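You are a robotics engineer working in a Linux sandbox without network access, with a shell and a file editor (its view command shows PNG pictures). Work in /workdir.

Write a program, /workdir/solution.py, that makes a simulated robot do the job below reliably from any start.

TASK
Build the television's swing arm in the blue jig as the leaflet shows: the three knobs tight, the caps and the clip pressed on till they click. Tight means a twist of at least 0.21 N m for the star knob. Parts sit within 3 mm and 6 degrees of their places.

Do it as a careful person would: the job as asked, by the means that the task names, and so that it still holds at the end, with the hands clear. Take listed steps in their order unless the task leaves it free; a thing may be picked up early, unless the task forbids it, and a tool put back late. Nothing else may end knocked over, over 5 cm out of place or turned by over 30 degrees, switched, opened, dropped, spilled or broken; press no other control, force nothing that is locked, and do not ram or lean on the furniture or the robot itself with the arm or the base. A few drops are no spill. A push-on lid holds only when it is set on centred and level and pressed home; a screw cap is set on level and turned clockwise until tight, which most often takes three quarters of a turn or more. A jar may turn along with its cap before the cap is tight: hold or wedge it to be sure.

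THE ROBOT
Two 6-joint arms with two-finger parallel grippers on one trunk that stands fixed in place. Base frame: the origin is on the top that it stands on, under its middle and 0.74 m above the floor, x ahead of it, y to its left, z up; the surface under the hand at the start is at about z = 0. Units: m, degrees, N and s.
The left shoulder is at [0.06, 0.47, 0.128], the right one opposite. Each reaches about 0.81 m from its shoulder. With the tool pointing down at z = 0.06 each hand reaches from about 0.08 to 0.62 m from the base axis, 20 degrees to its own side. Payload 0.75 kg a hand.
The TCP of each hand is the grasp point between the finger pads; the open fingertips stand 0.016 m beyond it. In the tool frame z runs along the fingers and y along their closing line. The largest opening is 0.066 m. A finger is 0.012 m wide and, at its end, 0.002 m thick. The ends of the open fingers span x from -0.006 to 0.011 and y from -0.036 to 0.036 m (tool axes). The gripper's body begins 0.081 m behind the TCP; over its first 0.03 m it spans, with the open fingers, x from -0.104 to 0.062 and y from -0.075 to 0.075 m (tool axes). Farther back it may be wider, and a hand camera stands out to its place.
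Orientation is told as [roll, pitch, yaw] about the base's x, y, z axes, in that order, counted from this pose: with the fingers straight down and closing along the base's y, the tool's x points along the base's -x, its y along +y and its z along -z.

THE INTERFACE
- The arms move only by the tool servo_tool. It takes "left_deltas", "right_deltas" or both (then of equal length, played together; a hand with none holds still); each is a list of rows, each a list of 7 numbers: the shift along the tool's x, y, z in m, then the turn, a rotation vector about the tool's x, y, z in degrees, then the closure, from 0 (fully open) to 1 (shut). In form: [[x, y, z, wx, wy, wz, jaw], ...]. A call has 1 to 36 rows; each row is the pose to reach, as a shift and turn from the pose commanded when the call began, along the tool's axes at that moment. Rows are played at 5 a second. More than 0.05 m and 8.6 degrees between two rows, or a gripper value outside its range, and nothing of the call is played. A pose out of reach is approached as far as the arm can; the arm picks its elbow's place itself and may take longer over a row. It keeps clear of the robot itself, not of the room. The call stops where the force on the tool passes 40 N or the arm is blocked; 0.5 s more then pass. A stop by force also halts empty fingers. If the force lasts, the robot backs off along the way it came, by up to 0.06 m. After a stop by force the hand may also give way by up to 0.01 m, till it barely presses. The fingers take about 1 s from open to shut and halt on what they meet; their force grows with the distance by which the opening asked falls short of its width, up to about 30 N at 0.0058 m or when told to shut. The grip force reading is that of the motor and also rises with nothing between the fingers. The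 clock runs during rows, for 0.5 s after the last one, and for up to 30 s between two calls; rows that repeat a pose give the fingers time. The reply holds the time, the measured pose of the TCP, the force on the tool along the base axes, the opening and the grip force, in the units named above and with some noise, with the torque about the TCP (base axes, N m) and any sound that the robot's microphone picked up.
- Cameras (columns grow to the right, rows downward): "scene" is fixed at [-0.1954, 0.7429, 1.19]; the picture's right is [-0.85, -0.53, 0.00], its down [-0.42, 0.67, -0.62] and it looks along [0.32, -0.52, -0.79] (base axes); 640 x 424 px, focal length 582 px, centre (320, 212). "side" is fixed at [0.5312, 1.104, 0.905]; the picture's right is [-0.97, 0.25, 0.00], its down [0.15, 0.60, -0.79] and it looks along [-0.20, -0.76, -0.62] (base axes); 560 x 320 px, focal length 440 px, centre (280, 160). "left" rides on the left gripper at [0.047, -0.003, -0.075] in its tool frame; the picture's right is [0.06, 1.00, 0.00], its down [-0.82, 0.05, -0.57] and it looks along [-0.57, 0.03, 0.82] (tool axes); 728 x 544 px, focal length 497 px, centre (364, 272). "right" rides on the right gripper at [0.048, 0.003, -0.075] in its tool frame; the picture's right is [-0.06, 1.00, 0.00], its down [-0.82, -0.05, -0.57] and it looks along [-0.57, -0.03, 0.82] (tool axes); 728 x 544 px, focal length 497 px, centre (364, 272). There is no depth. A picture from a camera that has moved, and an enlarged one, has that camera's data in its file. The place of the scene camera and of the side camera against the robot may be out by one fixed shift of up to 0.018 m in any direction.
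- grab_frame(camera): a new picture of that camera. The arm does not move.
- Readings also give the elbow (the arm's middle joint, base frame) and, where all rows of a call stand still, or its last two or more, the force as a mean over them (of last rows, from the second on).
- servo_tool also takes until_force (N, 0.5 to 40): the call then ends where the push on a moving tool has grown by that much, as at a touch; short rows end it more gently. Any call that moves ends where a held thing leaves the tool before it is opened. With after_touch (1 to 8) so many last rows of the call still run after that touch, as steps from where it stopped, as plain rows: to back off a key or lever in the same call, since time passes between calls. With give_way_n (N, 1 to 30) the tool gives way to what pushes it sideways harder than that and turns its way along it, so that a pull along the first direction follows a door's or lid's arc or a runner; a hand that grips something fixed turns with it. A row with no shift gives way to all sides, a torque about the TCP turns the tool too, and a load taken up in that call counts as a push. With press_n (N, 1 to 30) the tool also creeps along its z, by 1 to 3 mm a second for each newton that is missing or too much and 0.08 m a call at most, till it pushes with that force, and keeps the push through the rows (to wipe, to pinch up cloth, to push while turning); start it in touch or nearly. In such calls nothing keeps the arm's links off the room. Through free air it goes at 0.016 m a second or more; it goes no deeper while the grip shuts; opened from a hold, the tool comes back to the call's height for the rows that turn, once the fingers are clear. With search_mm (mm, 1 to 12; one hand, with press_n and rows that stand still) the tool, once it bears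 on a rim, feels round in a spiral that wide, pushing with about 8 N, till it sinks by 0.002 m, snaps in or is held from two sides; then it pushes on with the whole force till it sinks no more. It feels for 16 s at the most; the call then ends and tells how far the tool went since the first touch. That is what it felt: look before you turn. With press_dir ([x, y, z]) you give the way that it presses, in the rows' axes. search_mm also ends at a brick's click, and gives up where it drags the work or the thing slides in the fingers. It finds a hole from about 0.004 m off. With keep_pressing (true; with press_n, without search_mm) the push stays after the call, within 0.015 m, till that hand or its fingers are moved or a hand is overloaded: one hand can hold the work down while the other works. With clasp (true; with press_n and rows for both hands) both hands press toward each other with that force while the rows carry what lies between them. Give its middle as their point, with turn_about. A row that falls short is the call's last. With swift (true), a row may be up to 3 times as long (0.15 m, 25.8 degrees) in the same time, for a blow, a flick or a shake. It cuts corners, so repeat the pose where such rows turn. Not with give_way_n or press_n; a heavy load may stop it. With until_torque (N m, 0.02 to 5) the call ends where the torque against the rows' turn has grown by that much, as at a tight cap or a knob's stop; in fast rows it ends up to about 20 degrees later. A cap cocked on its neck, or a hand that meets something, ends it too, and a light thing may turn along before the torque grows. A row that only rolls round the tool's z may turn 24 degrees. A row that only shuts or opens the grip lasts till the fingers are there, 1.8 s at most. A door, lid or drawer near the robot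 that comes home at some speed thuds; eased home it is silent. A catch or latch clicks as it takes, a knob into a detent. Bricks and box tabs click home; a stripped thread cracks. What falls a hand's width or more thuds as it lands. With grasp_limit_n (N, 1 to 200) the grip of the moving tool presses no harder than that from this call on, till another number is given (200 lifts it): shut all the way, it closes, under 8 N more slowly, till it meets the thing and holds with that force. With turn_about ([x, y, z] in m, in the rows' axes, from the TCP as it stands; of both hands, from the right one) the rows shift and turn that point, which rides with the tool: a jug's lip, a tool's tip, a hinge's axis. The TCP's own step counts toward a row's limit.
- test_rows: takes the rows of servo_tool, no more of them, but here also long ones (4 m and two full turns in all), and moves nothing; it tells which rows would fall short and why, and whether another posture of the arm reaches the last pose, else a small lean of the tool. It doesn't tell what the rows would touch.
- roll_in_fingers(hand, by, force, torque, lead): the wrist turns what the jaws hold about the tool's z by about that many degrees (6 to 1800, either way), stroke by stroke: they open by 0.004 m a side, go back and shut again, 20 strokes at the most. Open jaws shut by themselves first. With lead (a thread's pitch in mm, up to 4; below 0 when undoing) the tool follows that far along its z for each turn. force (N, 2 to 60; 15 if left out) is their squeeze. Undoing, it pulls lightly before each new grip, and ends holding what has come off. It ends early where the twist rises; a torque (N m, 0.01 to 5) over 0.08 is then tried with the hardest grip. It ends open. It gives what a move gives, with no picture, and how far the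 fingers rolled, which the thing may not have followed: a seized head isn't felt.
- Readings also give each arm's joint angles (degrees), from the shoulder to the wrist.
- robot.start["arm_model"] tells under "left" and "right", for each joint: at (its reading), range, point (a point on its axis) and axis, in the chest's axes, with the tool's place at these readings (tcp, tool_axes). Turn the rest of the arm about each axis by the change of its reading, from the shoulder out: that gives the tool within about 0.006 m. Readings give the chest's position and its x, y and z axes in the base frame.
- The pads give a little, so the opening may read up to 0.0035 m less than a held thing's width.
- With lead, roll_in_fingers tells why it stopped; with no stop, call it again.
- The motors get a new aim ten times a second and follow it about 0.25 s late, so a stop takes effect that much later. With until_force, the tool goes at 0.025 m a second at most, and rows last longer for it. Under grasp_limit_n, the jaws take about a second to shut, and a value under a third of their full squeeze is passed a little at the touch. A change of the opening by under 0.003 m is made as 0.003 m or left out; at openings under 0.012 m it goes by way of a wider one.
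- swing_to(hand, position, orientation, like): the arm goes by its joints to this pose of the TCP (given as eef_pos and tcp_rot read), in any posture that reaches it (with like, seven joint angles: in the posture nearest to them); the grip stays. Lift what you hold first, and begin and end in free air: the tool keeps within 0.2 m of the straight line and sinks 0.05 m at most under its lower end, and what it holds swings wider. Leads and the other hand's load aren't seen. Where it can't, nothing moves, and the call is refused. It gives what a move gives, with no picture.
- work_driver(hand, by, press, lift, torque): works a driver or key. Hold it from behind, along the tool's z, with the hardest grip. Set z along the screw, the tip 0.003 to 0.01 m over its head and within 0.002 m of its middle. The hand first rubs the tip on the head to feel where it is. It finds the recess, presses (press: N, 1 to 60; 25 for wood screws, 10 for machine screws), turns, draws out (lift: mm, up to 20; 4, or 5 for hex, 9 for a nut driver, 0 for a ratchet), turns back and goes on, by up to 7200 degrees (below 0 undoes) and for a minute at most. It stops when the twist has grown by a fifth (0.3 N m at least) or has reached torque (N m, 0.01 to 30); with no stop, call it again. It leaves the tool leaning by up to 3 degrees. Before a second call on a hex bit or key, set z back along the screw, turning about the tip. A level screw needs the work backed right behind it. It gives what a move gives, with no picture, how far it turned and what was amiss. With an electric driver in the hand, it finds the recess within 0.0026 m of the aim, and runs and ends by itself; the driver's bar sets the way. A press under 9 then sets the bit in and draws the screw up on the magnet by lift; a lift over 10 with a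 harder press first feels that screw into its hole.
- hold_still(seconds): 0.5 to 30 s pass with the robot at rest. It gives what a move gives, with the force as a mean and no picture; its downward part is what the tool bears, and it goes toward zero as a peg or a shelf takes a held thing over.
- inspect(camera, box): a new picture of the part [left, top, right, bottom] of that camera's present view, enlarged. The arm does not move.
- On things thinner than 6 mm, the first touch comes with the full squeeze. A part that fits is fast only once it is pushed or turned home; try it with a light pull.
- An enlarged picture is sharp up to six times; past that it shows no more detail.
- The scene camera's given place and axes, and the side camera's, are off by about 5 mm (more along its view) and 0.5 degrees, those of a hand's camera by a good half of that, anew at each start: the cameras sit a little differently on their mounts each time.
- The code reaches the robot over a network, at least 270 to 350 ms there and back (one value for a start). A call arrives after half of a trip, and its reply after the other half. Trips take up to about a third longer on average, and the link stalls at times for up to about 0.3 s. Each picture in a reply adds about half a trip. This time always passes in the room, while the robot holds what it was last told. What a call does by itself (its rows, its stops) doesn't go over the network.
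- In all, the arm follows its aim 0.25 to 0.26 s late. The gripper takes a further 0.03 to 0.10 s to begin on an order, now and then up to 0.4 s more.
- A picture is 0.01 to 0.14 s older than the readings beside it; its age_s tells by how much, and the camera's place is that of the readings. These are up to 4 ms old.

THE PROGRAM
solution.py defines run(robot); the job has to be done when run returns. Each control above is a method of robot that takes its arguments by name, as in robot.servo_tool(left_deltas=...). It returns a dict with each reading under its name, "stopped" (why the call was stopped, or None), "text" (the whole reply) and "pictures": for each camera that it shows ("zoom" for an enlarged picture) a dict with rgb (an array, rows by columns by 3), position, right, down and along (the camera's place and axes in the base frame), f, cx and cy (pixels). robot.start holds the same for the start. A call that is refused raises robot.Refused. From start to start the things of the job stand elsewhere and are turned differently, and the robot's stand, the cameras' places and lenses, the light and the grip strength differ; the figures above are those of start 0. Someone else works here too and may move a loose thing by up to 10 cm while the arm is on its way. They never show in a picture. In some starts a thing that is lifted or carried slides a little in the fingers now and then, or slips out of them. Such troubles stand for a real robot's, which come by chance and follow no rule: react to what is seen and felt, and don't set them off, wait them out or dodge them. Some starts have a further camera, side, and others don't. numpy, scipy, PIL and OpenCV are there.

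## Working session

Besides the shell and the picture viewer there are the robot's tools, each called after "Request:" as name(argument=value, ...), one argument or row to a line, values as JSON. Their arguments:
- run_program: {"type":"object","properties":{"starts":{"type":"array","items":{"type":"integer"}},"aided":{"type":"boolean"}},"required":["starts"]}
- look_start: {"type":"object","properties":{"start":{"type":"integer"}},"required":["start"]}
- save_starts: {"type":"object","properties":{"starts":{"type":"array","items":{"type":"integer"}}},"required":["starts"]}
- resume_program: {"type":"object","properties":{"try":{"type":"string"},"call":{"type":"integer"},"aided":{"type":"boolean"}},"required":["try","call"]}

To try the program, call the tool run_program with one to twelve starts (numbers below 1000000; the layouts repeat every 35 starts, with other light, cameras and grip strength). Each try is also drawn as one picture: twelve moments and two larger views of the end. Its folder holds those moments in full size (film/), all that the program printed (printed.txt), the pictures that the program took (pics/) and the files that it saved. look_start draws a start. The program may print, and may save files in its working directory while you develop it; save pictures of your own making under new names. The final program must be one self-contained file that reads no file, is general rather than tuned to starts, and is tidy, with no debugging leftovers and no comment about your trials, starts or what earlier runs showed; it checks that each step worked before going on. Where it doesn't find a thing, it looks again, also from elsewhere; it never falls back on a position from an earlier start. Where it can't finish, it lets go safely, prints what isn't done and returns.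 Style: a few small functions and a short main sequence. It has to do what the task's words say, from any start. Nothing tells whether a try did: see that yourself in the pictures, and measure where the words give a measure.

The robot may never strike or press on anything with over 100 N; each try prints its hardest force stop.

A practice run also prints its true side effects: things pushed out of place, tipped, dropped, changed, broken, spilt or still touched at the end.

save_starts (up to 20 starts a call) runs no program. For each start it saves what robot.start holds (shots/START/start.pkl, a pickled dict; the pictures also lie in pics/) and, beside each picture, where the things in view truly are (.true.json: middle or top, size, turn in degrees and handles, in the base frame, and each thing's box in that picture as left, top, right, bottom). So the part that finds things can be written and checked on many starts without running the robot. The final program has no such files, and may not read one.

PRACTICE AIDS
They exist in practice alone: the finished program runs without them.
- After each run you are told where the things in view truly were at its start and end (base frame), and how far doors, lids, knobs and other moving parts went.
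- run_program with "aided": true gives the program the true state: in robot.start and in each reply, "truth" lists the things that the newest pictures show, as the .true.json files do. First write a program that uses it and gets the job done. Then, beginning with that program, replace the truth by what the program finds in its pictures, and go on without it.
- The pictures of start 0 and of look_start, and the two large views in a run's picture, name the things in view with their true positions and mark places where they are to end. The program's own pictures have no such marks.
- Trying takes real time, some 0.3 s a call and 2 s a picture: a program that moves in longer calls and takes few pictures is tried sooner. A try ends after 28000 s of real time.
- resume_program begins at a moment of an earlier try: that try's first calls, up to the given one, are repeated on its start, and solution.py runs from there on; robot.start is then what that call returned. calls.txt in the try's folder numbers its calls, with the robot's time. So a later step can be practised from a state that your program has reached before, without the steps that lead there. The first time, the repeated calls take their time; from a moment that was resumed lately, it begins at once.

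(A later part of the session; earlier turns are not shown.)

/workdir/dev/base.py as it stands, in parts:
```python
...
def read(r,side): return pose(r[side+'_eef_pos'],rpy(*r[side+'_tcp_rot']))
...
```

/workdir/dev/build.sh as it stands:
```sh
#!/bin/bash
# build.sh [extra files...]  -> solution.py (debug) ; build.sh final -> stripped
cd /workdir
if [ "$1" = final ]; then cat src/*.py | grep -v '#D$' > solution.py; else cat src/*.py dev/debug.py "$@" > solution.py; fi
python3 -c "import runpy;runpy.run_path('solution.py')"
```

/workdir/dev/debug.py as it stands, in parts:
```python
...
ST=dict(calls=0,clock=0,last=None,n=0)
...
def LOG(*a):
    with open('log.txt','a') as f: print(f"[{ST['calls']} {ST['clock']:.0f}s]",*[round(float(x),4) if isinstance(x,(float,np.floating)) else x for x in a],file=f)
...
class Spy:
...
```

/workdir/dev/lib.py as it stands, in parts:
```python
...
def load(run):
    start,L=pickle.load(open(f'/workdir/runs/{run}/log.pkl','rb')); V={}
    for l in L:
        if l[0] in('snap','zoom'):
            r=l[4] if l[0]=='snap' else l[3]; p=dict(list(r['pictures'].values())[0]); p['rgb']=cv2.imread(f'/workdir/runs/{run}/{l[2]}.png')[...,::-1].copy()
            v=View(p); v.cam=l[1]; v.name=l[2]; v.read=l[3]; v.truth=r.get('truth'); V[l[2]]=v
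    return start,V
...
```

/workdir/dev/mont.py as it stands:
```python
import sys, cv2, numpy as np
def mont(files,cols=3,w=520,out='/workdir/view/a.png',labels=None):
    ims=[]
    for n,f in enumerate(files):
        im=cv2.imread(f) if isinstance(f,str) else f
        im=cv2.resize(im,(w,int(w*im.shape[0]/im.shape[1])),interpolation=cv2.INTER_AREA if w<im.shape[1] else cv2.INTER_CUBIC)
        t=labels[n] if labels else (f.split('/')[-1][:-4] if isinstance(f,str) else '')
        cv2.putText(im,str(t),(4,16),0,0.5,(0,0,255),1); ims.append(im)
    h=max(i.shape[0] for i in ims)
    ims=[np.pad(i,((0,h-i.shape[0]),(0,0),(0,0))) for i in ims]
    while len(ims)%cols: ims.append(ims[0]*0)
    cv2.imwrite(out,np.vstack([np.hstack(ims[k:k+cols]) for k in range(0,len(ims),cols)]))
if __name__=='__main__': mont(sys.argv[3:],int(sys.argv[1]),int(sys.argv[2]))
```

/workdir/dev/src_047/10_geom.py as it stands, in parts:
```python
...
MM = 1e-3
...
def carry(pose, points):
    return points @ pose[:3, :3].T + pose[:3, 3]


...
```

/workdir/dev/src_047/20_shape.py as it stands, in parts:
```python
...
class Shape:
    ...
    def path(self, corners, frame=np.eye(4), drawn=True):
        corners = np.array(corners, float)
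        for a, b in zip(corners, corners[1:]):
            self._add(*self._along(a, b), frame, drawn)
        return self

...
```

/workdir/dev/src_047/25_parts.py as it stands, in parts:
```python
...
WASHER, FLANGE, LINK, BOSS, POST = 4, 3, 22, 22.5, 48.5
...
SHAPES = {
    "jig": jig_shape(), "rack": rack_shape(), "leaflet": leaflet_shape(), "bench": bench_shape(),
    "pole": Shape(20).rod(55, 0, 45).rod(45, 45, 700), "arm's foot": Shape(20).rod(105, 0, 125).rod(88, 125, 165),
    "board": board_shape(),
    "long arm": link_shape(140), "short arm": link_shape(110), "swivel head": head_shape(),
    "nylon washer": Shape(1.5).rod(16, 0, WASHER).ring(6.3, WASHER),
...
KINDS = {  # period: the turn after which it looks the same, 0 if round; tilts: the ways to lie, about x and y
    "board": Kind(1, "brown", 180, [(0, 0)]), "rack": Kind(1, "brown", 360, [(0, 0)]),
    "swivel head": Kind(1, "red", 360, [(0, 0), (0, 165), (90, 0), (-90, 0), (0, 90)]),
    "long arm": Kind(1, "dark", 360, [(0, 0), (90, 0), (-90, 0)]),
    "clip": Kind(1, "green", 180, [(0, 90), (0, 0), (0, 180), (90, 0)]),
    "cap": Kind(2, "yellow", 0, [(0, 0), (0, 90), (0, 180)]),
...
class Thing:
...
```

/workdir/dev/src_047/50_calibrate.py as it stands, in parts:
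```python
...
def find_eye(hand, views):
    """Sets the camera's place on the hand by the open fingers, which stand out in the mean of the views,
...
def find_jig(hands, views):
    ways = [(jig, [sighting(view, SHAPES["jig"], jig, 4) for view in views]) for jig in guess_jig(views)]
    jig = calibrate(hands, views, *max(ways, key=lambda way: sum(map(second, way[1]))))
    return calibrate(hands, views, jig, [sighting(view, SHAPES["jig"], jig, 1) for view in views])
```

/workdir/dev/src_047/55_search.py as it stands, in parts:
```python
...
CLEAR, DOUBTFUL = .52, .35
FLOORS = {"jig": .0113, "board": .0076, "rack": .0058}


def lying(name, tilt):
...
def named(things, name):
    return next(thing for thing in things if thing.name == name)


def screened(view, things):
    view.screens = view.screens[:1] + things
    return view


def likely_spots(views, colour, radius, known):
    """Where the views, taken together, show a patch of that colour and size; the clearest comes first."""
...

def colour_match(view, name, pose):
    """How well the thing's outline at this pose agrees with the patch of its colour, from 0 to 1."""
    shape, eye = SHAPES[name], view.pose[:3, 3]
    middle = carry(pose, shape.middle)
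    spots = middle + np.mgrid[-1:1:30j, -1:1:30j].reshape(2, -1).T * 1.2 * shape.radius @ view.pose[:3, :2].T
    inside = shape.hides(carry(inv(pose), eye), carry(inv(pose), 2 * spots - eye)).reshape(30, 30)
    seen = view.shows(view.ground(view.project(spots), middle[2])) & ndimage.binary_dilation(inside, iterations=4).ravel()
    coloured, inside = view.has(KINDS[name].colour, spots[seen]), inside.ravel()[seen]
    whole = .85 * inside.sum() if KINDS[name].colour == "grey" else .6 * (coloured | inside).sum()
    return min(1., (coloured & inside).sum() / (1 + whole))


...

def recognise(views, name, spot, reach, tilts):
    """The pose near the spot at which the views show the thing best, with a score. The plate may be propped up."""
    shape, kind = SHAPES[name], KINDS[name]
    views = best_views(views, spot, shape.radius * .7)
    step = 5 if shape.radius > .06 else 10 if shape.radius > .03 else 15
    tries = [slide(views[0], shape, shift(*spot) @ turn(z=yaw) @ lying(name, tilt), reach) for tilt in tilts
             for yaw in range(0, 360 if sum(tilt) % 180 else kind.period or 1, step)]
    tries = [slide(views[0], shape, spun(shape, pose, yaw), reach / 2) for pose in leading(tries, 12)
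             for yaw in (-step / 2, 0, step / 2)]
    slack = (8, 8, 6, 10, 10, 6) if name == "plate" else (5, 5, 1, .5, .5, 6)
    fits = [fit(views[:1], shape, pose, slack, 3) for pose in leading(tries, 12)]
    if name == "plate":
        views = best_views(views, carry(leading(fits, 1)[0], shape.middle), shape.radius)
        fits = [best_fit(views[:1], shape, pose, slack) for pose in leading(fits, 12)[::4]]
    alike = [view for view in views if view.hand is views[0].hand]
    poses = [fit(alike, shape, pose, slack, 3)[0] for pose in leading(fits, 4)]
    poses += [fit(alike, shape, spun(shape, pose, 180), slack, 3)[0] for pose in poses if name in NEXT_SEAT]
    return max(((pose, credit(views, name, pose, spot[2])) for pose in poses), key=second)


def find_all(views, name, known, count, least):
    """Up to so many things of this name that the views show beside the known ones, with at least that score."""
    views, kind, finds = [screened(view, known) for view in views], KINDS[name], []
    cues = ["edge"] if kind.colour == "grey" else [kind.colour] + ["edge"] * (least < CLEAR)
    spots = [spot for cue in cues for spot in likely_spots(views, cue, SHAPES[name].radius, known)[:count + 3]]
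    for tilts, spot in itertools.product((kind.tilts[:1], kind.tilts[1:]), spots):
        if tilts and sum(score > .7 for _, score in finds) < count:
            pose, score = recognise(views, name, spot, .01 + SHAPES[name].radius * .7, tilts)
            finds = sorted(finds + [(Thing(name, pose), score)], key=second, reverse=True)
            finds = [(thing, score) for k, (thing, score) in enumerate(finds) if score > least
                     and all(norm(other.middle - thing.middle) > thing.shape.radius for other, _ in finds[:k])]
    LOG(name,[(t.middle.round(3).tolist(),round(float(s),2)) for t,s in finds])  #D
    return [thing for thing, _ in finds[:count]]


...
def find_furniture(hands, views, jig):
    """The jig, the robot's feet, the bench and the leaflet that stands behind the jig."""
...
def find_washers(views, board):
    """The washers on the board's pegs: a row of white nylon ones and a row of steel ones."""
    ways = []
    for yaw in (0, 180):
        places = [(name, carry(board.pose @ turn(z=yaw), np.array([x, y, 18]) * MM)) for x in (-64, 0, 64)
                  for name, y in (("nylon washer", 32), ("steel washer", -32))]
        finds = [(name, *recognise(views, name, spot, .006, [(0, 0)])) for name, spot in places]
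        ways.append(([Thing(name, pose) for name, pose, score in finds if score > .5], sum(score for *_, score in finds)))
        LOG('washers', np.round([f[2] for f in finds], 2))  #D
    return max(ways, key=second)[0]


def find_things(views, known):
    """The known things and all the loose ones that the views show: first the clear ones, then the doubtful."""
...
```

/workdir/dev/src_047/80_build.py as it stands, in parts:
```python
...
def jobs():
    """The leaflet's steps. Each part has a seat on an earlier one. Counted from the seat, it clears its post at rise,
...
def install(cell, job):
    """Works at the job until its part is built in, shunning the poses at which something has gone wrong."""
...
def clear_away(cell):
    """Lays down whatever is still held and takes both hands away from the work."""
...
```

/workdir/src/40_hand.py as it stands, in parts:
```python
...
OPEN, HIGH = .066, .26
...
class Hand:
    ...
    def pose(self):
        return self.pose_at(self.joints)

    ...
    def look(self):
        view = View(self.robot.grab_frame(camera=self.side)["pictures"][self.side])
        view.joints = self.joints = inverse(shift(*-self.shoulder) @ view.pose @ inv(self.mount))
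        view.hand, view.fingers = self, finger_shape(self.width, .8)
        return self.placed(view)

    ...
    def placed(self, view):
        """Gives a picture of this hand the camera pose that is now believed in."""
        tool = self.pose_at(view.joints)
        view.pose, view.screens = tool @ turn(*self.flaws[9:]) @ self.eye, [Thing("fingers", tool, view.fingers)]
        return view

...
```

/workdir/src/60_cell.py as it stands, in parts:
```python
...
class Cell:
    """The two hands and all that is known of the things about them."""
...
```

View /workdir/view/a.png

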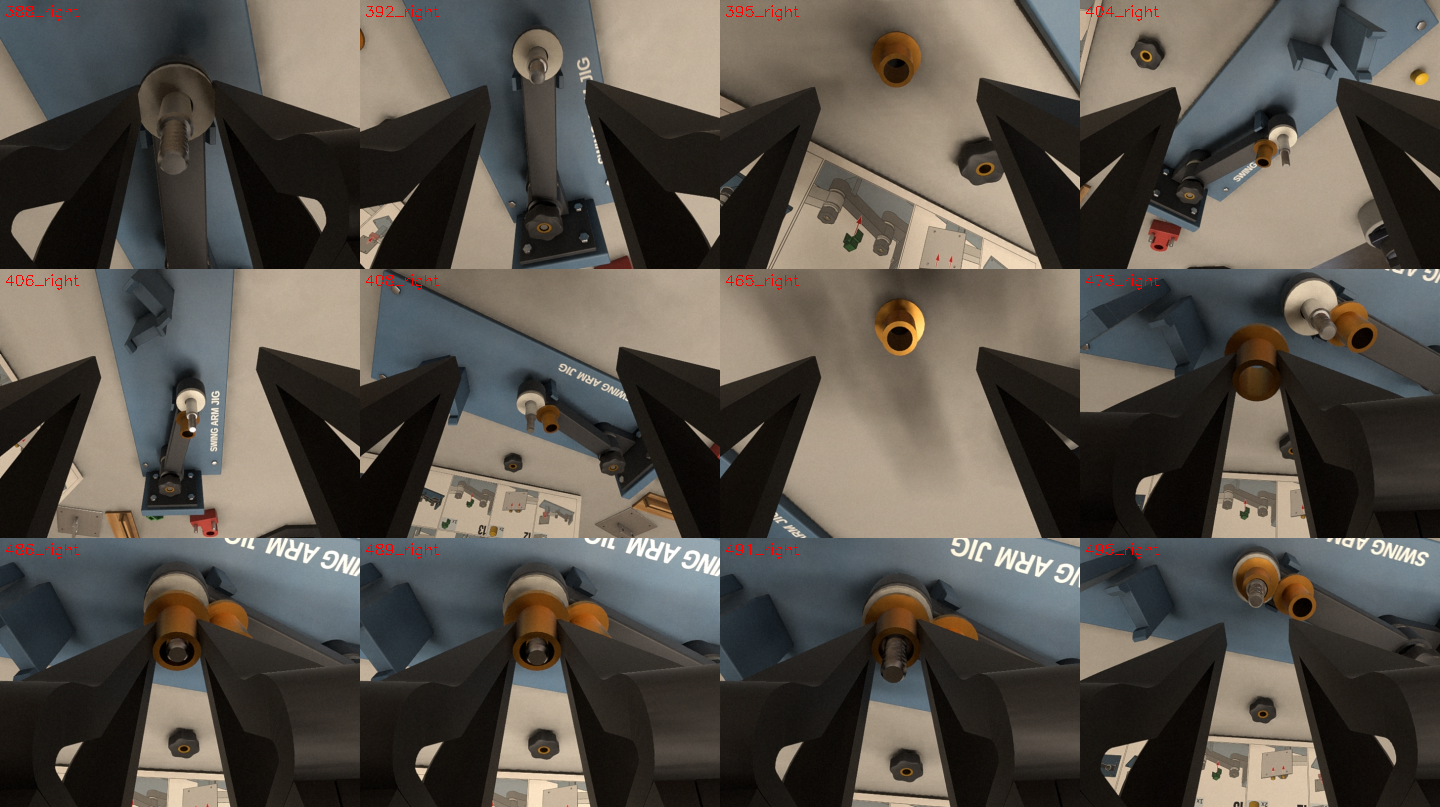

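```bash
cd /workdir && cat dev/lib.py; cat dev/debug.py | head -90; cat dev/t1.py dev/t5.py; ls dev | tr '\n' ' '
```

```text
import glob, pickle, json, sys, os, time
sys.path.insert(0,'/workdir/dev')
for f in sorted(glob.glob('/workdir/src/*.py')): exec(compile(open(f).read(),f,'exec'))
from mont import mont
LOG=SHOW=TRUE=lambda *a,**k:None
np.set_printoptions(suppress=True,linewidth=200,precision=4)
def load(run):
    start,L=pickle.load(open(f'/workdir/runs/{run}/log.pkl','rb')); V={}
    for l in L:
        if l[0] in('snap','zoom'):
            r=l[4] if l[0]=='snap' else l[3]; p=dict(list(r['pictures'].values())[0]); p['rgb']=cv2.imread(f'/workdir/runs/{run}/{l[2]}.png')[...,::-1].copy()
            v=View(p); v.cam=l[1]; v.name=l[2]; v.read=l[3]; v.truth=r.get('truth'); V[l[2]]=v
    return start,V
def draw(view,items,crop=True,size=None,pad=15):
    pts=[view.trace(view.lines(s,T),T)[0] for s,T in items]; allp=np.concatenate(pts); H,W=view.rgb.shape[:2]
    x0,y0,w,h=0,0,W,H
    if crop and len(allp):
        c=(allp.min(0)+allp.max(0))/2; e=(allp.max(0)-allp.min(0))+2*pad; w=max(e[0],e[1]*4/3); h=w*3/4; x0,y0=c[0]-w/2,c[1]-h/2
    k=(size or 728)/w
    im=cv2.warpAffine(np.ascontiguousarray(view.rgb[...,::-1]),np.array([[k,0,-x0*k],[0,k,-y0*k]]),(int(w*k+.5),int(h*k+.5)),flags=cv2.INTER_CUBIC)
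    im=(255*(im/255.)**.7).astype(np.uint8)
    for p,col in zip(pts,[(0,255,0),(255,0,255),(255,255,0),(0,255,255)]*9):
        for u,v in p: cv2.circle(im,(int((u-x0)*k*16),int((v-y0)*k*16)),10,col,-1,cv2.LINE_AA,4)
    return im
def refine(make,par,free,obs,rounds=(3,2,1.5,1,1)):
    """obs: list of [view,pose,slack]; joint fit of shape parameters and per-view poses"""
    from scipy.spatial import cKDTree
    par=dict(par); p0=dict(par); prior=[o[1].copy() for o in obs]; n=len(free)
    for sp in rounds:
        cache={}
        N=n+6*len(obs); A=np.eye(N); b=np.zeros(N); A[:n,:n]/=4; b[:n]=-np.array([par[k]-p0[k] for k in free])/4; sc=[]
        for i,(v,T,sl) in enumerate(obs):
            kw=getattr(v,'kw',{})
            if str(kw) not in cache: cache[str(kw)]=make(**{**par,**kw}),[make(**{**par,**kw,k:par[k]+.05}) for k in free]
            S,Sd=cache[str(kw)]; ln=v.lines(S,T)
            if len(ln[0])<8: sc.append(0); continue
            J,off,w=edge_terms(v,ln,T,sp); scale=np.array(sl)*([MM]*3+[np.pi/180]*3); Jp=np.zeros((len(off),n)); sc.append(w.mean())
            for j,D in enumerate(Sd):
                P,t=D.outline(carry(inv(T),v.pose[:3,3])); _,idx=cKDTree(np.c_[P,t*.01]).query(np.c_[ln[0],ln[1]*.01])
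                d=P[idx]-ln[0]; tm=unit(t[idx]+ln[1]); d-=tm*(d*tm).sum(1,keepdims=True); d[norm(d,axis=1)>.4*MM]=0
                Jp[:,j]=(J[:,:3]*d).sum(1)/.05
            Jf=np.c_[Jp,J*scale]; ix=np.r_[:n,n+6*i:n+6*i+6]
            A[np.ix_(ix,ix)]+=Jf.T*w@Jf; b[ix]+=Jf.T*w@off
            b[ix[n:]]-=gap(np.eye(4),inv(prior[i])@T)/MM**np.array([1,1,1,0,0,0])/sl
        x=np.linalg.solve(A,b)
        for j,k in enumerate(free): par[k]+=x[j]
        for i,o in enumerate(obs):
            s=x[n+6*i:n+6*i+6]*o[2]; o[1]=o[1]@shift(*s[:3]*MM)@turn(*s[3:])
    print({k:round(float(par[k]),2) for k in free},np.round(sc[:12],2))
    return par

import inspect
def defaults(f): return {k:p.default for k,p in inspect.signature(f).parameters.items()}
DOWN_=turn(y=180)
def tool_of(r,side):
    T=shift(*r[side+'_eef_pos']); T[:3,:3]=Rotation.from_euler('xyz',r[side+'_tcp_rot'],degrees=True).as_matrix(); return T@DOWN_
def g6(a,b): return gap(a,b)*[1e3,1e3,1e3,1,1,1]
def load_survey(run):
    out,truth=pickle.load(open(f'/workdir/runs/{run}/survey.pkl','rb')); hands=[]; views={}
    for side,o in out.items():
        h=Hand.__new__(Hand); h.side=side; h.shoulder=o.get('shoulder',np.array([.06,.47 if side=='left' else -.47,.128])); h.flaws=np.zeros(12); h.drift=np.eye(4); h.eye=h.mount=o['mount']; h.part=None; h.width=OPEN
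        vs=[]
        for png,j in o['views']:
            v=View(dict(rgb=cv2.imdecode(png,1),f=o.get('f',497),cx=364,cy=272,position=(0,0,0),right=(1,0,0),down=(0,1,0),along=(0,0,1)))
            v.joints=j; v.fingers=finger_shape(OPEN,.8); v.hand=h; vs.append(h.placed(v))
        h.joints=j; hands.append(h); views[h]=vs
    return hands,views,truth
def calibrated(run):
    hands,V,truth=load_survey(run); views=sum(V.values(),[])
    for h in hands: find_eye(h,V[h]); [h.placed(v) for v in V[h]]
    return hands,views,find_jig(hands,views),truth
def mosaic(views,frame=np.eye(4),xr=(-.15,.85),yr=(-1,1),res=.003):
    G=np.mgrid[xr[1]:xr[0]:-res,yr[1]:yr[0]:-res,0:1].transpose(1,2,3,0)[:,:,0]; G=carry(frame,G); im=np.zeros(G.shape,np.uint8); best=np.full(G.shape[:2],9.)
    for v in views:
        d=norm(G-v.pose[:3,3],axis=2); ok=d<best; ok[ok]=v.shows(G[ok]); c,r=v.project(G[ok]).round().astype(int).T; im[ok]=v.rgb[r,c,::-1]; best[ok]=d[ok]
    return im
RUNS=['011_start%d'%k for k in(0,3,5,8,11,12,21,22)]+['010_start16','010_start26']
def offline_cell(run):
    f=f'/tmp/cell_{run}.pkl'
    if not os.path.exists(f):
        views,furn,truth=surveyed(run); hands=[views[0].hand,views[-1].hand]; x=([h.__dict__ for h in hands],[(t.name,t.pose) for t in find_things(views,furn)]); pickle.dump(x,open(f,'wb'))
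    hs,ts=pickle.load(open(f,'rb')); c=Cell.__new__(Cell); c.hands=[Hand.__new__(Hand) for _ in hs]
    for h,d in zip(c.hands,hs): h.__dict__=d; h.home=shift(.3, h.shoulder[1] * .95, HIGH) @ DOWN
    c.things=[Thing(*t) for t in ts]; c.built=c.things[:1]; c.mishaps=[]; return c
def surveyed(run):
    """calibrated views (cached), furniture, truth"""
    f=f'/tmp/cal_{run}.pkl'; hands,V,truth=load_survey(run); views=sum(V.values(),[])
    if not os.path.exists(f):
        for h in hands: find_eye(h,V[h]); [h.placed(v) for v in V[h]]
        furn=find_furniture(hands,views,find_jig(hands,views)); pickle.dump(([(h.flaws,h.eye,h.cast) for h in hands],[(t.name,t.pose) for t in furn]),open(f,'wb'))
    hs,ts=pickle.load(open(f,'rb'))
    for h,d in zip(hands,hs): h.flaws,h.eye,h.cast=d; [h.placed(v) for v in V[h]]
    return views,[Thing(*t) for t in ts],truth
def kept(f):
    d=pickle.load(open(f,'rb')); vs=[]
    for e in d['views']:
        v=View(dict(rgb=cv2.imdecode(e['png'],1),f=e['f'],cx=0,cy=0,position=(0,0,0),right=(1,0,0),down=(0,1,0),along=(0,0,1))); v.centre=e['centre']; v.pose=e['pose']
        v.screens=[Thing(n,p,finger_shape(e['width'],.8)) for n,p in e['screens']]; v.hand=next((u.hand for u in vs if (u.hand.cast==e['cast']).all()),Hand.__new__(Hand)); v.hand.cast=e['cast']; vs.append(v)
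    return vs,[Thing(*t) for t in d['things']],d['truth']
def first_state(run):
    fs=sorted(glob.glob(f'/workdir/runs/{run}/state/*.pkl'),key=lambda f:int(os.path.basename(f)[:-4]))
    return [Thing(*t) for t in pickle.load(open(fs[0],'rb'))['things']] if fs else offline_cell(run).things
def state(run,call):
    d=pickle.load(open(f'/workdir/runs/{run}/state/{call}.pkl','rb'))
    c=Cell.__new__(Cell); c.things=[Thing(*t) for t in d['things']]; c.built=[c.things[i] for i in d['built']]; c.hands=[]; c.furniture=[t for t in c.things if t.name not in KINDS and t.name!='jig']
    for h in d['hands']: c.hands.append(Hand.__new__(Hand)); c.hands[-1].__dict__={**h,'part':None}
    c.mishaps=[]
    return c
def shown(f):
    e=pickle.load(open(f,'rb'))
    v=View(dict(rgb=cv2.imdecode(e['png'],1),f=e['f'],cx=0,cy=0,position=(0,0,0),right=(1,0,0),down=(0,1,0),along=(0,0,1))); v.centre=e['centre']; v.pose=e['pose']
    v.screens=[Thing(n,p,finger_shape(e['width'],.8) if n=='fingers' else None) for n,p in e['screens']]; v.hand=Hand.__new__(Hand); v.hand.cast=e['cast']
    return v,e
import os, pickle, time, traceback
cv2.setNumThreads(1)
np.set_printoptions(suppress=True,linewidth=250,precision=3)
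ST=dict(calls=0,clock=0,last=None,n=0)
def g6(a,b): return (gap(a,b)*[1e3,1e3,1e3,1,1,1]).round(1)
def LOG(*a):
    with open('log.txt','a') as f: print(f"[{ST['calls']} {ST['clock']:.0f}s]",*[round(float(x),4) if isinstance(x,(float,np.floating)) else x for x in a],file=f)
def draw(view,items,crop=True,size=None,pad=15):
    pts=[view.trace(view.lines(s,T),T)[0] for s,T in items]; allp=np.concatenate(pts+[np.zeros((0,2))]); H,W=view.rgb.shape[:2]
    x0,y0,w,h=0,0,W,H
    if crop and len(allp):
        c=(allp.min(0)+allp.max(0))/2; e=(allp.max(0)-allp.min(0))+2*pad; w=max(e[0],e[1]*4/3); h=w*3/4; x0,y0=c[0]-w/2,c[1]-h/2
    k=(size or 728)/w
    im=cv2.warpAffine(np.ascontiguousarray(view.rgb[...,::-1]),np.array([[k,0,-x0*k],[0,k,-y0*k]]),(int(w*k+.5),int(h*k+.5)),flags=cv2.INTER_CUBIC)
    im=(255*(im/255.)**.8).astype(np.uint8)
    for p,col in zip(pts,[(0,255,0),(255,0,255),(255,255,0),(0,255,255)]*9):
        for u,v in p: cv2.circle(im,(int((u-x0)*k*16),int((v-y0)*k*16)),10,col,-1,cv2.LINE_AA,4)
    return im
def SHOW(tag,view,items,*a):
    os.makedirs('dbg',exist_ok=True); ST['n']+=1; name=f"{ST['calls']:03d}{'abcdefghij'[ST['n']%10]}_{tag}"
    cv2.imwrite(f"dbg/{name}.jpg",draw(view,items,True,600,30),[1,92]); LOG(name[3:],*a)
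    pickle.dump(dict(png=cv2.imencode('.png',view.rgb)[1],pose=view.pose,f=view.f,centre=view.centre,cast=view.hand.cast,width=view.hand.width,tool=view.hand.pose,
        screens=[(t.name,t.pose) for t in view.screens],items=[(next((k for k,v in SHAPES.items() if v is s),None),T) for s,T in items],built=[(t.name,t.pose) for t in ST['cell'].built] if 'cell' in ST else []),open(f"dbg/{name}.pkl",'wb'))
class Spy:
    def __init__(s,r): s.r=r; s.start=r.start; s.Refused=r.Refused
    def __getattr__(s,name):
        def call(**k):
            if os.path.exists('/workdir/dev/ABORT'): raise SystemError('aborted')
            ST['calls']+=1; ST['n']=-1; r=getattr(s.r,name)(**k); ST['clock']=r.get('clock',ST['clock']); ST['last']=r
            if r.get('truth'): ST['truth']=r['truth']
            with open('replies.txt','a') as f: print(ST['calls'],name,{a:(len(b) if 'deltas' in a else b) for a,b in k.items()},r['text'].replace('\n',' | '),file=f)
            if r.get('stopped') and 'changed by as much' not in r['stopped']: LOG('STOPPED',r['stopped'].replace('; the commanded pose is now the measured one',''))
            for l in r['text'].split('\n'):
                if any(w in l for w in('sound','click','thud','crack','heard')): LOG('SOUND',l)
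            return r
        return call
def SURVEYED(cell,views):
    out={h.side:dict(mount=h.mount,views=[(cv2.imencode('.png',v.rgb)[1],v.joints) for v in views if v.hand is h]) for h in cell.hands}
    pickle.dump((out,cell.hands[0].robot.start.get('truth')),open('survey.pkl','wb')); LOG([h.flaws.round(1) for h in cell.hands],g6(np.eye(4),cell.built[0].pose)); SAVE(cell)
def SAVE(cell):
    ST['cell']=cell; os.makedirs('state',exist_ok=True); ix=lambda t:cell.things.index(t) if t else None
    pickle.dump(dict(hands=[{**h.__dict__,'robot':None,'first_view':dict(h.first_view.__dict__,rgb=None),'part':ix(h.part)} for h in cell.hands],things=[(t.name,t.pose) for t in cell.things],built=[ix(t) for t in cell.built]),open(f"state/{ST['calls']}.pkl",'wb')); LOG('SAVED',len(cell.built)-1,'built')
def RESTORE(robot):
    robot=Spy(robot)
    if robot.start.get('clock',1)==0: c=ST['cell']=Cell(robot); c.get_bearings(); return c
    run,call=open('/workdir/dev/resume.txt').read().split(); d=pickle.load(open(f'/workdir/runs/{run}/state/{call}.pkl','rb')); ST['calls']=int(call)
    c=Cell.__new__(Cell); c.things=[Thing(*t) for t in d['things']]; c.built=[c.things[i] for i in d['built']]; c.hands=[]; c.mishaps=[]; c.surveys=1; c.furniture=[t for t in c.things if t.name not in KINDS and t.name!='jig']
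    for h in d['hands']:
        c.hands.append(Hand.__new__(Hand)); c.hands[-1].__dict__={'sounds':'',**h,'robot':robot,'part':None if h['part'] is None else c.things[h['part']]}; v=c.hands[-1].first_view=View.__new__(View); v.__dict__=dict(h.get('first_view',dict(f=497,centre=np.array([363.5,271.5]))),rgb=np.zeros((544,728,3),np.uint8))
    ST['cell']=c; return c
def TRUE(name,near,want=None):
    ts=[t for t in ST.get('truth',[]) if name in t['name']]
    if ts: t=min(ts,key=lambda t:norm(t['centre']-near)); LOG('  TRUE',t['name'],t['centre'],t['yaw'],'tilt',t['tilt'],t['foot_top_z'],'' if want is None else f"ERR {((t['centre']-want)*1e3).round(1)}")
def KEEP(cell,views):
    os.makedirs('views',exist_ok=True)
    pickle.dump(dict(views=[dict(png=cv2.imencode('.png',v.rgb)[1],pose=v.pose,f=v.f,centre=v.centre,cast=v.hand.cast,width=v.hand.width,screens=[('fingers',v.screens[0].pose)]) for v in views],
        things=[(t.name,t.pose) for t in cell.things],built=[cell.things.index(t) for t in cell.built],truth=ST.get('truth')),open(f"views/{ST['calls']}.pkl",'wb'))
def run(robot):
    try:
        cell=RESTORE(robot)
        if len(cell.built)==1:
            for clip in cell.loose('clip'): fetch_out(cell,clip)
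        for job in list(jobs())[len(cell.built)-1:]: install(cell,job)
        square_up(cell)
    except Exception: LOG(traceback.format_exc())
    try: clear_away(ST['cell'])
    except Exception: LOG(traceback.format_exc())
def run(robot):
    cell = RESTORE(robot)
    todo = list(jobs())[len(cell.built)-1:]
    try:
        install(cell, todo[0])
    except Trouble as trouble:
        print("Stopped", trouble)
    clear_away(cell)
__pycache__ ba.sh base.py build.sh c9.py cams7.pkl debug.py e0.py e1.py e2.py e3.py e4.py e5.py e6.py e7.py ed.py err.pkl f1.py final_047.py g1.py g2.py g3.py k1.py lg.sh lib.py m1.py m2.py m3.py m4.py m5.py m6.py mont.py p1.py p1.sh p10.py p11.py p12.py p13.py p2.py p3.py p4.py p5.py p6.py p7.py p8.py p9.py py q1.py r.sh rep.sh resume.txt rp.py s2.py sm.py src_042 src_045 src_046 src_047 t1.py t2.py t3.py t4.py t5.py t_survey.py undef.py v1.py v10.py v11.py v12.py v12.sh v13.py v14.py v15.py v16.py v17.py v18.py v2.py v3.py v4.py v5.py v6.py v7.py v8.py v9.py y1.py 
```

Request:
save_starts(
  starts=[209],
)

```text
shots/209: start.pkl, pics/000_scene.true.json, pics/000_right.true.json, pics/000_left.true.json, pics/000_side.true.json
```

```bash
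cd /workdir && python3 - <<'E'
def sub(p,a,b):
    s=open(p).read(); assert s.count(a)==1,(p,a); open(p,'w').write(s.replace(a,b))
p='src/55_search.py'
sub(p,'''FLOORS = {"jig": .0113, "board": .0076, "rack": .0058}
''','''FLOORS = {"jig": .0113, "board": .0076, "rack": .0058}
LEDGES = {"jig": (-32, -31, 33), "long arm": (32, 113, LINK), "short arm": (32, 81, LINK)}  # from, to and height
''')
sub(p,'''def colour_match(''','''def ledges(known):
    """Spots on the links and the bracket, clear of their bosses, where a small part may stay if it is dropped."""
    return [carry(thing.pose, np.array([x, 0, LEDGES[thing.name][2]]) * MM) for thing in known if thing.name in LEDGES
            for x in range(*LEDGES[thing.name][:2], 16)]


def colour_match(''')
sub(p,'''    spots = [spot for cue in cues for spot in likely_spots(views, cue, SHAPES[name].radius, known)[:count + 3]]
    for tilts, spot in itertools''','''    spots = [(spot, .01 + radius * .7) for cue in cues for spot in likely_spots(views, cue, radius, known)[:count + 3]]
    spots += [(spot, .008) for spot in ledges(known) if radius < .03 and least > DOUBTFUL]
    for tilts, (spot, reach) in itertools''')
sub(p,"recognise(views, name, spot, .01 + SHAPES[name].radius * .7, tilts)","recognise(views, name, spot, reach, tilts)")
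sub(p,"views, kind, finds = [screened(view, known) for view in views], KINDS[name], []","views, kind, radius, finds = [screened(view, known) for view in views], KINDS[name], SHAPES[name].radius, []")
E
sed -n '/^def find_all/,/^def robot_parts/p' src/55_search.py
cat > dev/w0.py <<'E'
exec(open('/workdir/dev/lib.py').read())
class Fake:
    def __init__(s,start,run): s.start=pickle.load(open(f'/workdir/shots/{start}/start.pkl','rb')); s.run=run; s.n=None
    def grab_frame(s,camera):
        n=s.n or {'left':1,'right':2}[camera]; f=f'/workdir/runs/{s.run}/pics/{n:03d}_{camera}'
        p=json.load(open(f+'.json')); p['rgb']=cv2.imread(f+'.png')[...,::-1].copy(); return {'pictures':{camera:p}}
def replay(start,run):
    fake=Fake(start,run); cell=Cell(fake)
    pics=sorted((int(os.path.basename(f).split('_')[0]),os.path.basename(f).split('_')[1][:-4]) for f in glob.glob(f'/workdir/runs/{run}/pics/*.png'))
    pics=[p for p in pics if p[0]>2]
    def get(lo,hi):
        out=[]
        for n,side in pics:
            if lo<=n<=hi: fake.n=n; h=cell.hands[side=='right']; h.width=OPEN; out.append(h.look())
        return out
    views=get(0,pics[23][0]); f=f'/tmp/rep_{run}.pkl'
    if not os.path.exists(f):
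        for h in cell.hands: find_eye(h,[v for v in views if v.hand is h])
        furn=find_furniture(cell.hands,views,find_jig(cell.hands,[v.hand.placed(v) for v in views]))
        pickle.dump(([(h.flaws,h.eye,h.cast) for h in cell.hands],[(t.name,t.pose) for t in furn],[(t.name,t.pose) for t in find_things(views,furn)[len(furn):]]),open(f,'wb'))
    hs,ts,ls=pickle.load(open(f,'rb'))
    for h,d in zip(cell.hands,hs): h.flaws,h.eye,h.cast=d
    cell.furniture=[Thing(*t) for t in ts]; cell.built=[cell.furniture.pop(0)]; cell.things=cell.furniture+cell.built+[Thing(*t) for t in ls]
    return cell,get
def planned(cell,n):
    b=cell.built[:1]
    for job in list(jobs())[:n]: b.append(Thing(job.name,named(b,job.base).pose@job.seat))
    return b
E
cat > dev/w1.py <<'E'
exec(open('/workdir/dev/w0.py').read())
cell,get=replay(209,'047_start209')
for (lo,hi),n in (((404,408),6),((411,460),6),((689,737),11),((741,789),11)):
    views=get(lo,hi); known=cell.furniture+planned(cell,n); views=[screened(v,known) for v in views]
    for name in ('bush','knob','nylon washer','steel washer','cap','clip'):
        t=time.time(); r=[recognise(views,name,s,.008,tl) for tl in (KINDS[name].tilts[:1],KINDS[name].tilts[1:]) if tl for s in ledges(known)]
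        p,s=max(r,key=second); print(lo,name,round(s,2),carry(p,SHAPES[name].middle),round(time.time()-t,1),flush=True)
E
sleep 20; dev/py dev/w1.py
```

```text
def find_all(views, name, known, count, least):
    """Up to so many things of this name that the views show beside the known ones, with at least that score."""
    views, kind, radius, finds = [screened(view, known) for view in views], KINDS[name], SHAPES[name].radius, []
    cues = ["edge"] if kind.colour == "grey" else [kind.colour] + ["edge"] * (least < CLEAR)
    spots = [(spot, .01 + radius * .7) for cue in cues for spot in likely_spots(views, cue, radius, known)[:count + 3]]
    spots += [(spot, .008) for spot in ledges(known) if radius < .03 and least > DOUBTFUL]
    for tilts, (spot, reach) in itertools.product((kind.tilts[:1], kind.tilts[1:]), spots):
        if tilts and sum(score > .7 for _, score in finds) < count:
            pose, score = recognise(views, name, spot, reach, tilts)
            finds = sorted(finds + [(Thing(name, pose), score)], key=second, reverse=True)
            finds = [(thing, score) for k, (thing, score) in enumerate(finds) if score > least
                     and all(norm(other.middle - thing.middle) > thing.shape.radius for other, _ in finds[:k])]
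    LOG(name,[(t.middle.round(3).tolist(),round(float(s),2)) for t,s in finds])  #D
    return [thing for thing, _ in finds[:count]]


def robot_parts(hands):
404 bush 0.52 [ 0.3072 -0.0044  0.0743] 3.4
404 knob 0.35 [0.3312 0.0905 0.0772] 4.6
404 nylon washer 0.31 [0.3364 0.0709 0.0646] 1.0
404 steel washer 0.32 [0.3306 0.0821 0.0643] 1.0
404 cap 0.0 [0.3494 0.1372 0.0394] 2.7
404 clip 0.0 [0.3499 0.136  0.0407] 5.7
411 bush 0.56 [ 0.3089 -0.0041  0.0731] 3.7
411 knob 0.38 [0.3436 0.1472 0.0475] 4.8
411 nylon washer 0.29 [0.316  0.0168 0.0645] 1.2
411 steel washer 0.26 [0.3183 0.0218 0.064 ] 1.1
411 cap 0.0 [0.3147 0.0028 0.0696] 3.2
411 clip 0.0 [0.3462 0.133  0.0408] 6.3
689 bush 0.86 [ 0.3084 -0.0021  0.0738] 6.0
689 knob 0.31 [0.3345 0.1308 0.0488] 8.2
689 nylon washer 0.3 [ 0.307  -0.0579  0.0955] 1.9
689 steel washer 0.27 [ 0.3155 -0.0485  0.0932] 1.7
689 cap 0.0 [ 0.3146 -0.0051  0.0683] 4.9
689 clip 0.0 [0.3309 0.1455 0.039 ] 9.7
741 bush 0.86 [ 0.3082 -0.0019  0.0738] 6.2
741 knob 0.31 [0.3283 0.1391 0.0473] 7.9
741 nylon washer 0.28 [0.3355 0.1425 0.0347] 1.9
741 steel washer 0.29 [0.3305 0.0718 0.0637] 1.7
741 cap 0.17 [0.3139 0.003  0.0676] 4.6
741 clip 0.0 [0.3409 0.1464 0.0416] 10.2
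```

```bash
cd /workdir && cp /tmp/rep_047_start209.pkl dev/rep209.pkl && cat > dev/t6.py <<'E'
def run(robot):
    cell=ST['cell']=Cell(Spy(robot)); hs,ts,ls=pickle.load(open('/workdir/dev/rep209.pkl','rb'))
    for h,d in zip(cell.hands,hs): h.flaws,h.eye,h.cast=d
    cell.furniture=[Thing(*t) for t in ts]; cell.built=[cell.furniture.pop(0)]; todo=list(jobs())
    for job in todo[:11]: cell.built.append(Thing(job.name,named(cell.built,job.base).pose@job.seat))
    cell.things=cell.furniture+cell.built; cell.surveys=1
    try:
        install(cell,todo[11])
    except Exception: LOG(traceback.format_exc())
    clear_away(cell)
E
dev/build.sh dev/t6.py
```

```text
(no output)
```

Request:
resume_program(
  try="047_start209",
  call=629,
)

```text
start 209: the program ran to its end; ended at 1674 s after 83 calls; force stops 0; side effects: none; picture: runs/049_start209/film.png
truly, at the start (base frame, m): nylon washer middle [0.208, -0.308, 0.02], turned 93.0 degrees; flanged bush middle [0.21, -0.075, 0.012], turned -119.0 degrees; long arm middle [0.128, 0.179, 0.035], turned 78.0 degrees; steel washer middle [0.272, -0.305, 0.02], turned 93.0 degrees; nylon washer middle [0.211, -0.372, 0.02], turned 93.0 degrees; flanged bush middle [0.459, -0.081, 0.012], turned 131.0 degrees; short arm middle [0.382, 0.497, 0.035], turned 173.0 degrees; steel washer middle [0.275, -0.369, 0.02], turned 93.0 degrees; nylon washer middle [0.214, -0.435, 0.02], turned 93.0 degrees; flanged bush middle [0.093, -0.121, 0.012], turned -30.0 degrees; swivel head middle [0.278, 0.337, 0.02], turned -73.0 degrees; steel washer middle [0.278, -0.433, 0.02], turned 93.0 degrees; television plate middle [0.564, 0.336, 0.013], turned 162.0 degrees; star knob middle [0.469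, 0.013, 0.009], turned -150.0 degrees; star knob middle [0.47, -0.298, 0.009], turned -43.0 degrees; star knob middle [0.421, -0.411, 0.009], turned 36.0 degrees
truly, at the end (base frame, m): nylon washer middle [0.304, -0.031, 0.065], turned 103.0 degrees; flanged bush middle [0.337, 0.105, 0.049], turned -72.0 degrees; long arm middle [0.32, 0.037, 0.076], turned -104.0 degrees; steel washer middle [0.303, -0.031, 0.094], turned 161.0 degrees; nylon washer middle [0.338, 0.105, 0.036], turned 89.0 degrees; flanged bush middle [0.352, -0.128, 0.108], turned 115.0 degrees; short arm middle [0.328, -0.078, 0.106], turned -63.0 degrees; steel washer middle [0.266, -0.372, 0.02], turned 93.0 degrees; nylon washer middle [0.352, -0.128, 0.095], turned 128.0 degrees; flanged bush middle [0.303, -0.03, 0.079], turned -102.0 degrees; swivel head middle [0.278, 0.337, 0.02], turned -73.0 degrees; steel washer middle [0.337, 0.105, 0.065], turned 175.0 degrees; television plate middle [0.564, 0.336, 0.013], turned 162.0 degrees; star knob middle [0.469, 0.013, 0.009], turned -150.0 degrees; star knob middle [0.303, -0.031, 0.105], turned -58.0 degrees; star knob middle [0.338, 0.105, 0.075], turned 90.0 degrees
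```

```bash
cd /workdir && cat runs/049_start209/log.txt | cut -c1-150 | tail -22; cat > dev/ends.py <<'E'
import sys,glob,cv2,numpy as np
ims=[]
for d in sorted(glob.glob(f'/workdir/runs/{sys.argv[1]}_*')):
    im=cv2.imread(sorted(glob.glob(d+'/film/*.png'))[-1]); hsv=cv2.cvtColor(im,cv2.COLOR_BGR2HSV)
    m=cv2.morphologyEx(cv2.inRange(hsv,(92,70,30),(118,255,255)),cv2.MORPH_CLOSE,np.ones((25,25))); n,l,st,c=cv2.connectedComponentsWithStats(m); x,y=c[1+st[1:,4].argmax()]
    k=2.6; o=cv2.warpAffine(im,np.array([[k,0,180-k*x],[0,k,230-k*y]]),(360,380),flags=cv2.INTER_CUBIC); o=(255*(o/255.)**.7).astype(np.uint8)
    cv2.putText(o,d[-3:],(5,20),0,.7,(0,0,255),2); ims.append(o)
ims+=[0*ims[0]]*(-len(ims)%4)
cv2.imwrite('/workdir/view/a.png',np.vstack([np.hstack(ims[i:i+4]) for i in range(0,len(ims),4)]))
E
dev/py dev/ends.py 047
```

```text
[61 1609s]   tool 35.5933 5.1543 0.0007
[61 1609s] vantage [(20, 18, 1.84)]
[63 1612s] a_held 0.6689 [ -4.    0.1   2.5   0.1 -14.   -0. ]
[63 1612s]   tool 15.6896 19.1912 0.0018
[63 1612s] b_work 0.5996 [-1.2  0.6 -0.  -0.5  0.  -0.3]
[67 1624s]   stage [-1.4  0.4  4.6 -0.   0.1 -0. ]
[68 1625s]   again [-0.7  0.3  4.4  0.2 -0.2 -0.1]
[72 1636s] wiggled [-0.3 -2.  -2.  -0.   0.1  0. ]
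[73 1644s]   pressed [ 354.891 -127.136  146.664] [-14.3 -15.   -5.7] [-3.4, -4.15, 6.1]
[74 1645s]   eased [ 354.599 -127.137  146.779] [ -9.8 -10.5  -6.4]
[74 1645s] down  [-0.7 -2.4 24.2 -0.2  0.2  0.1]
[75 1645s] a_held 0.8262 [ 0.6 -0.2 -1.   0.  -0.2  0.1]
[75 1645s] DOWN bush [-0.4 -2.5 25.2 -0.2  0.1  0.1]
[76 1660s] STOPPED stopped in row 35 (right hand): it sank and bears again, or is held from two sides
[76 1660s]   pressed [ 355.646 -123.915  122.157] [12.8 14.6 11. ] [-4.09, -4.82, 4.44]
[76 1660s] down search [-0.4 -0.7  1.1 -2.8  1.7  0.3]
[77 1660s] a_held 0.7744 [-0.5  0.2  0.2 -0.2 -1.4 -0.4]
[77 1660s] DOWN bush [ 0.4 -0.1  0.4 -1.7  0.9  0.6]
[79 1664s] vantage [(0, 0, 1.94)]
[81 1666s] a_stack 0.6768 [-1.   0.8  0.2 -0.3 -0.2 -0.7]
[81 1666s] b_sits 0.774 [-0.  -0.1 -0.4 -0.2  0.3 -0. ]
[81 1666s] SAVED 12 built
```

View /workdir/view/a.png

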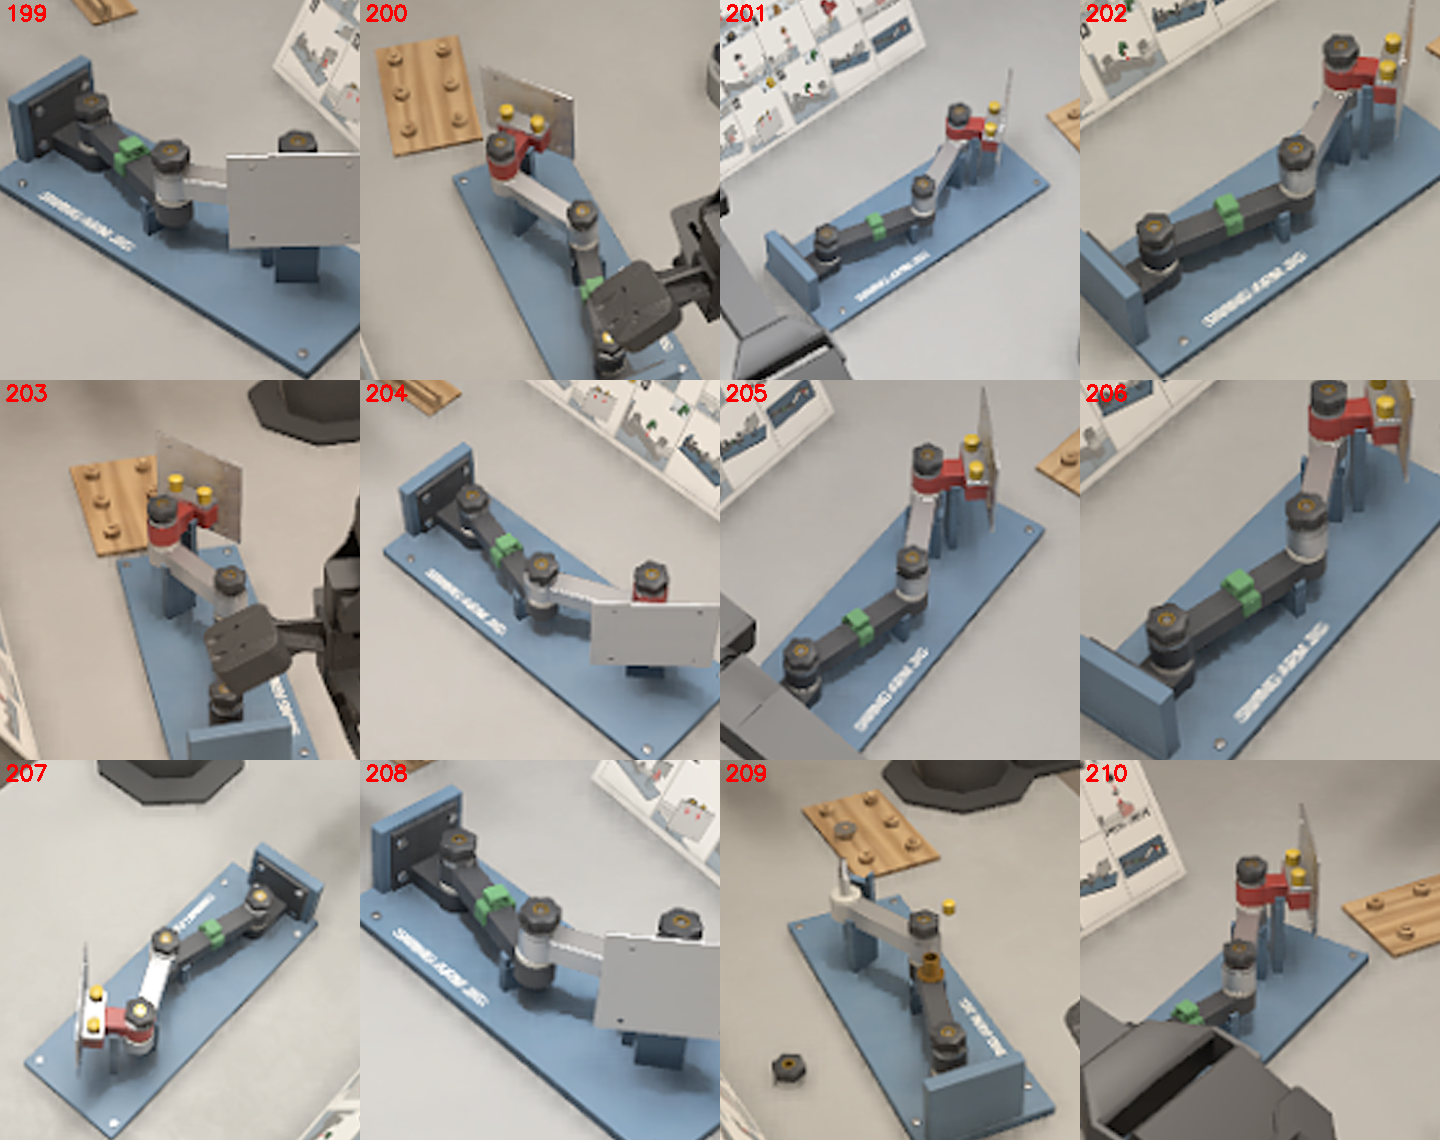

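```bash
cd /workdir && grep -hE "stroke|twist " runs/046_start190/log.txt | cut -c1-90 | head -24; python3 - <<'E'
import glob,re
for d in sorted(glob.glob('runs/04[56]_*')):
    out=[];free=[];tw=[]
    for l in open(d+'/log.txt'):
        m=re.search(r'  (stroke|twist) (\S+)',l)
        if m: (free if m[1]=='stroke' else tw).append(float(m[2]))
        if 'SAVED' in l and tw:
            out.append(f"{sorted(free)[len(free)//2] if free else -1:.2f}->{tw[-1]:.2f}(n{len(free)})"); free=[];tw=[]
    print(d[-3:],*out)
E
```

```text
[244 559s]   stroke -0.01 [-0.3  0.8 11. ] 0.0295
[248 570s]   stroke -0.02 [0.1 0.8 8.3] 0.0293
[252 582s]   stroke 0.06 [0.8 0.6 7.2] 0.0293
[256 593s]   stroke 0.01 [0.5 0.8 5.7] 0.0293
[260 605s]   stroke 0.0 [-0.8  1.2  5.3] 0.0293
[264 617s]   stroke 0.04 [0.6 0.6 5.4] 0.0295
[268 629s]   stroke 0.16 [1.  0.6 4.9] 0.0295
[273 638s]   twist 0.36 -129.1897
[274 640s]   twist 0.34 -126.336
[275 641s]   twist 0.38 -123.1624
[427 1000s]   stroke 0.04 [-0.6 -1.1  8.8] 0.0293
[431 1011s]   stroke 0.04 [-0.7  1.   7.9] 0.0297
[435 1022s]   stroke -0.01 [-1.1 -0.6  7.7] 0.0315
[439 1032s]   stroke 0.03 [-1.  -0.7  7.4] 0.0293
[443 1042s]   stroke 0.08 [-1.1  0.4  7.2] 0.0297
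[447 1053s]   stroke 0.06 [-1.2  0.1  6.8] 0.0317
[451 1064s]   stroke 0.03 [-1.   1.   6.6] 0.0295
[456 1074s]   twist 0.45 -3.7459
[598 1412s]   stroke 0.03 [-0.1  0.3 11.2] 0.0293
[602 1424s]   stroke 0.06 [ 1.1 -0.3 10.9] 0.0312
[609 1437s]   stroke 0.06 [-0.   0.2  9. ] 0.0295
[613 1448s]   stroke 0.04 [-0.2  0.5  7.3] 0.0295
[617 1459s]   stroke 0.05 [0.  0.4 7.1] 0.0312
[621 1469s]   stroke 0.04 [0.5 2.2 6.7] 0.0293
175 0.05->0.47(n7) 0.05->0.42(n7) 0.02->0.42(n7)
176 0.04->0.39(n7) 0.02->0.41(n7) 0.02->0.41(n7)
177 0.06->0.49(n7) 0.03->0.38(n7) 0.06->0.39(n7)
178 0.06->0.41(n7) 0.03->0.41(n7) 0.02->0.43(n7)
179 0.08->0.40(n7) 0.05->0.39(n7) 0.06->0.39(n16)
180 0.06->0.38(n7) 0.08->0.37(n7) 0.05->0.40(n7)
181 0.06->0.38(n7) 0.07->0.39(n7) 0.05->0.42(n7)
182 0.05->0.38(n7) 0.02->0.43(n7) 0.04->0.42(n7)
183 0.07->0.37(n7) 0.02->0.37(n7) 0.06->0.37(n8)
184 0.02->0.40(n8) 0.04->0.37(n7) 0.06->0.43(n7)
185 0.04->0.39(n7) 0.05->0.38(n7) 0.06->0.40(n7)
186 0.09->0.57(n7) 0.06->0.37(n7) 0.04->0.37(n7)
187 0.01->0.45(n7) 0.06->0.38(n7) 0.05->0.44(n7)
188 0.02->0.46(n7) 0.04->0.41(n7) 0.05->0.40(n7)
189 0.05->0.47(n8) 0.05->0.47(n7) 0.05->0.42(n7)
190 0.01->0.38(n7) 0.04->0.45(n7) 0.05->0.38(n7)
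191 0.05->0.52(n7) 0.07->0.39(n7) 0.03->0.39(n7)
192 0.05->0.44(n7) 0.05->0.38(n7) 0.03->0.38(n7)
193 0.05->0.40(n7) 0.04->0.39(n7) 0.06->0.38(n7)
194 0.06->0.40(n8) 0.06->0.38(n7) 0.06->0.39(n7)
195 0.05->0.47(n7) 0.06->0.37(n8) 0.03->0.41(n7)
196 0.06->0.38(n8) 0.07->0.38(n7) 0.06->0.41(n7)
197 0.05->0.43(n8) 0.03->0.37(n7) 0.05->0.38(n7)
198 0.05->0.42(n7) 0.04->0.37(n7) 0.03->0.41(n7)
```

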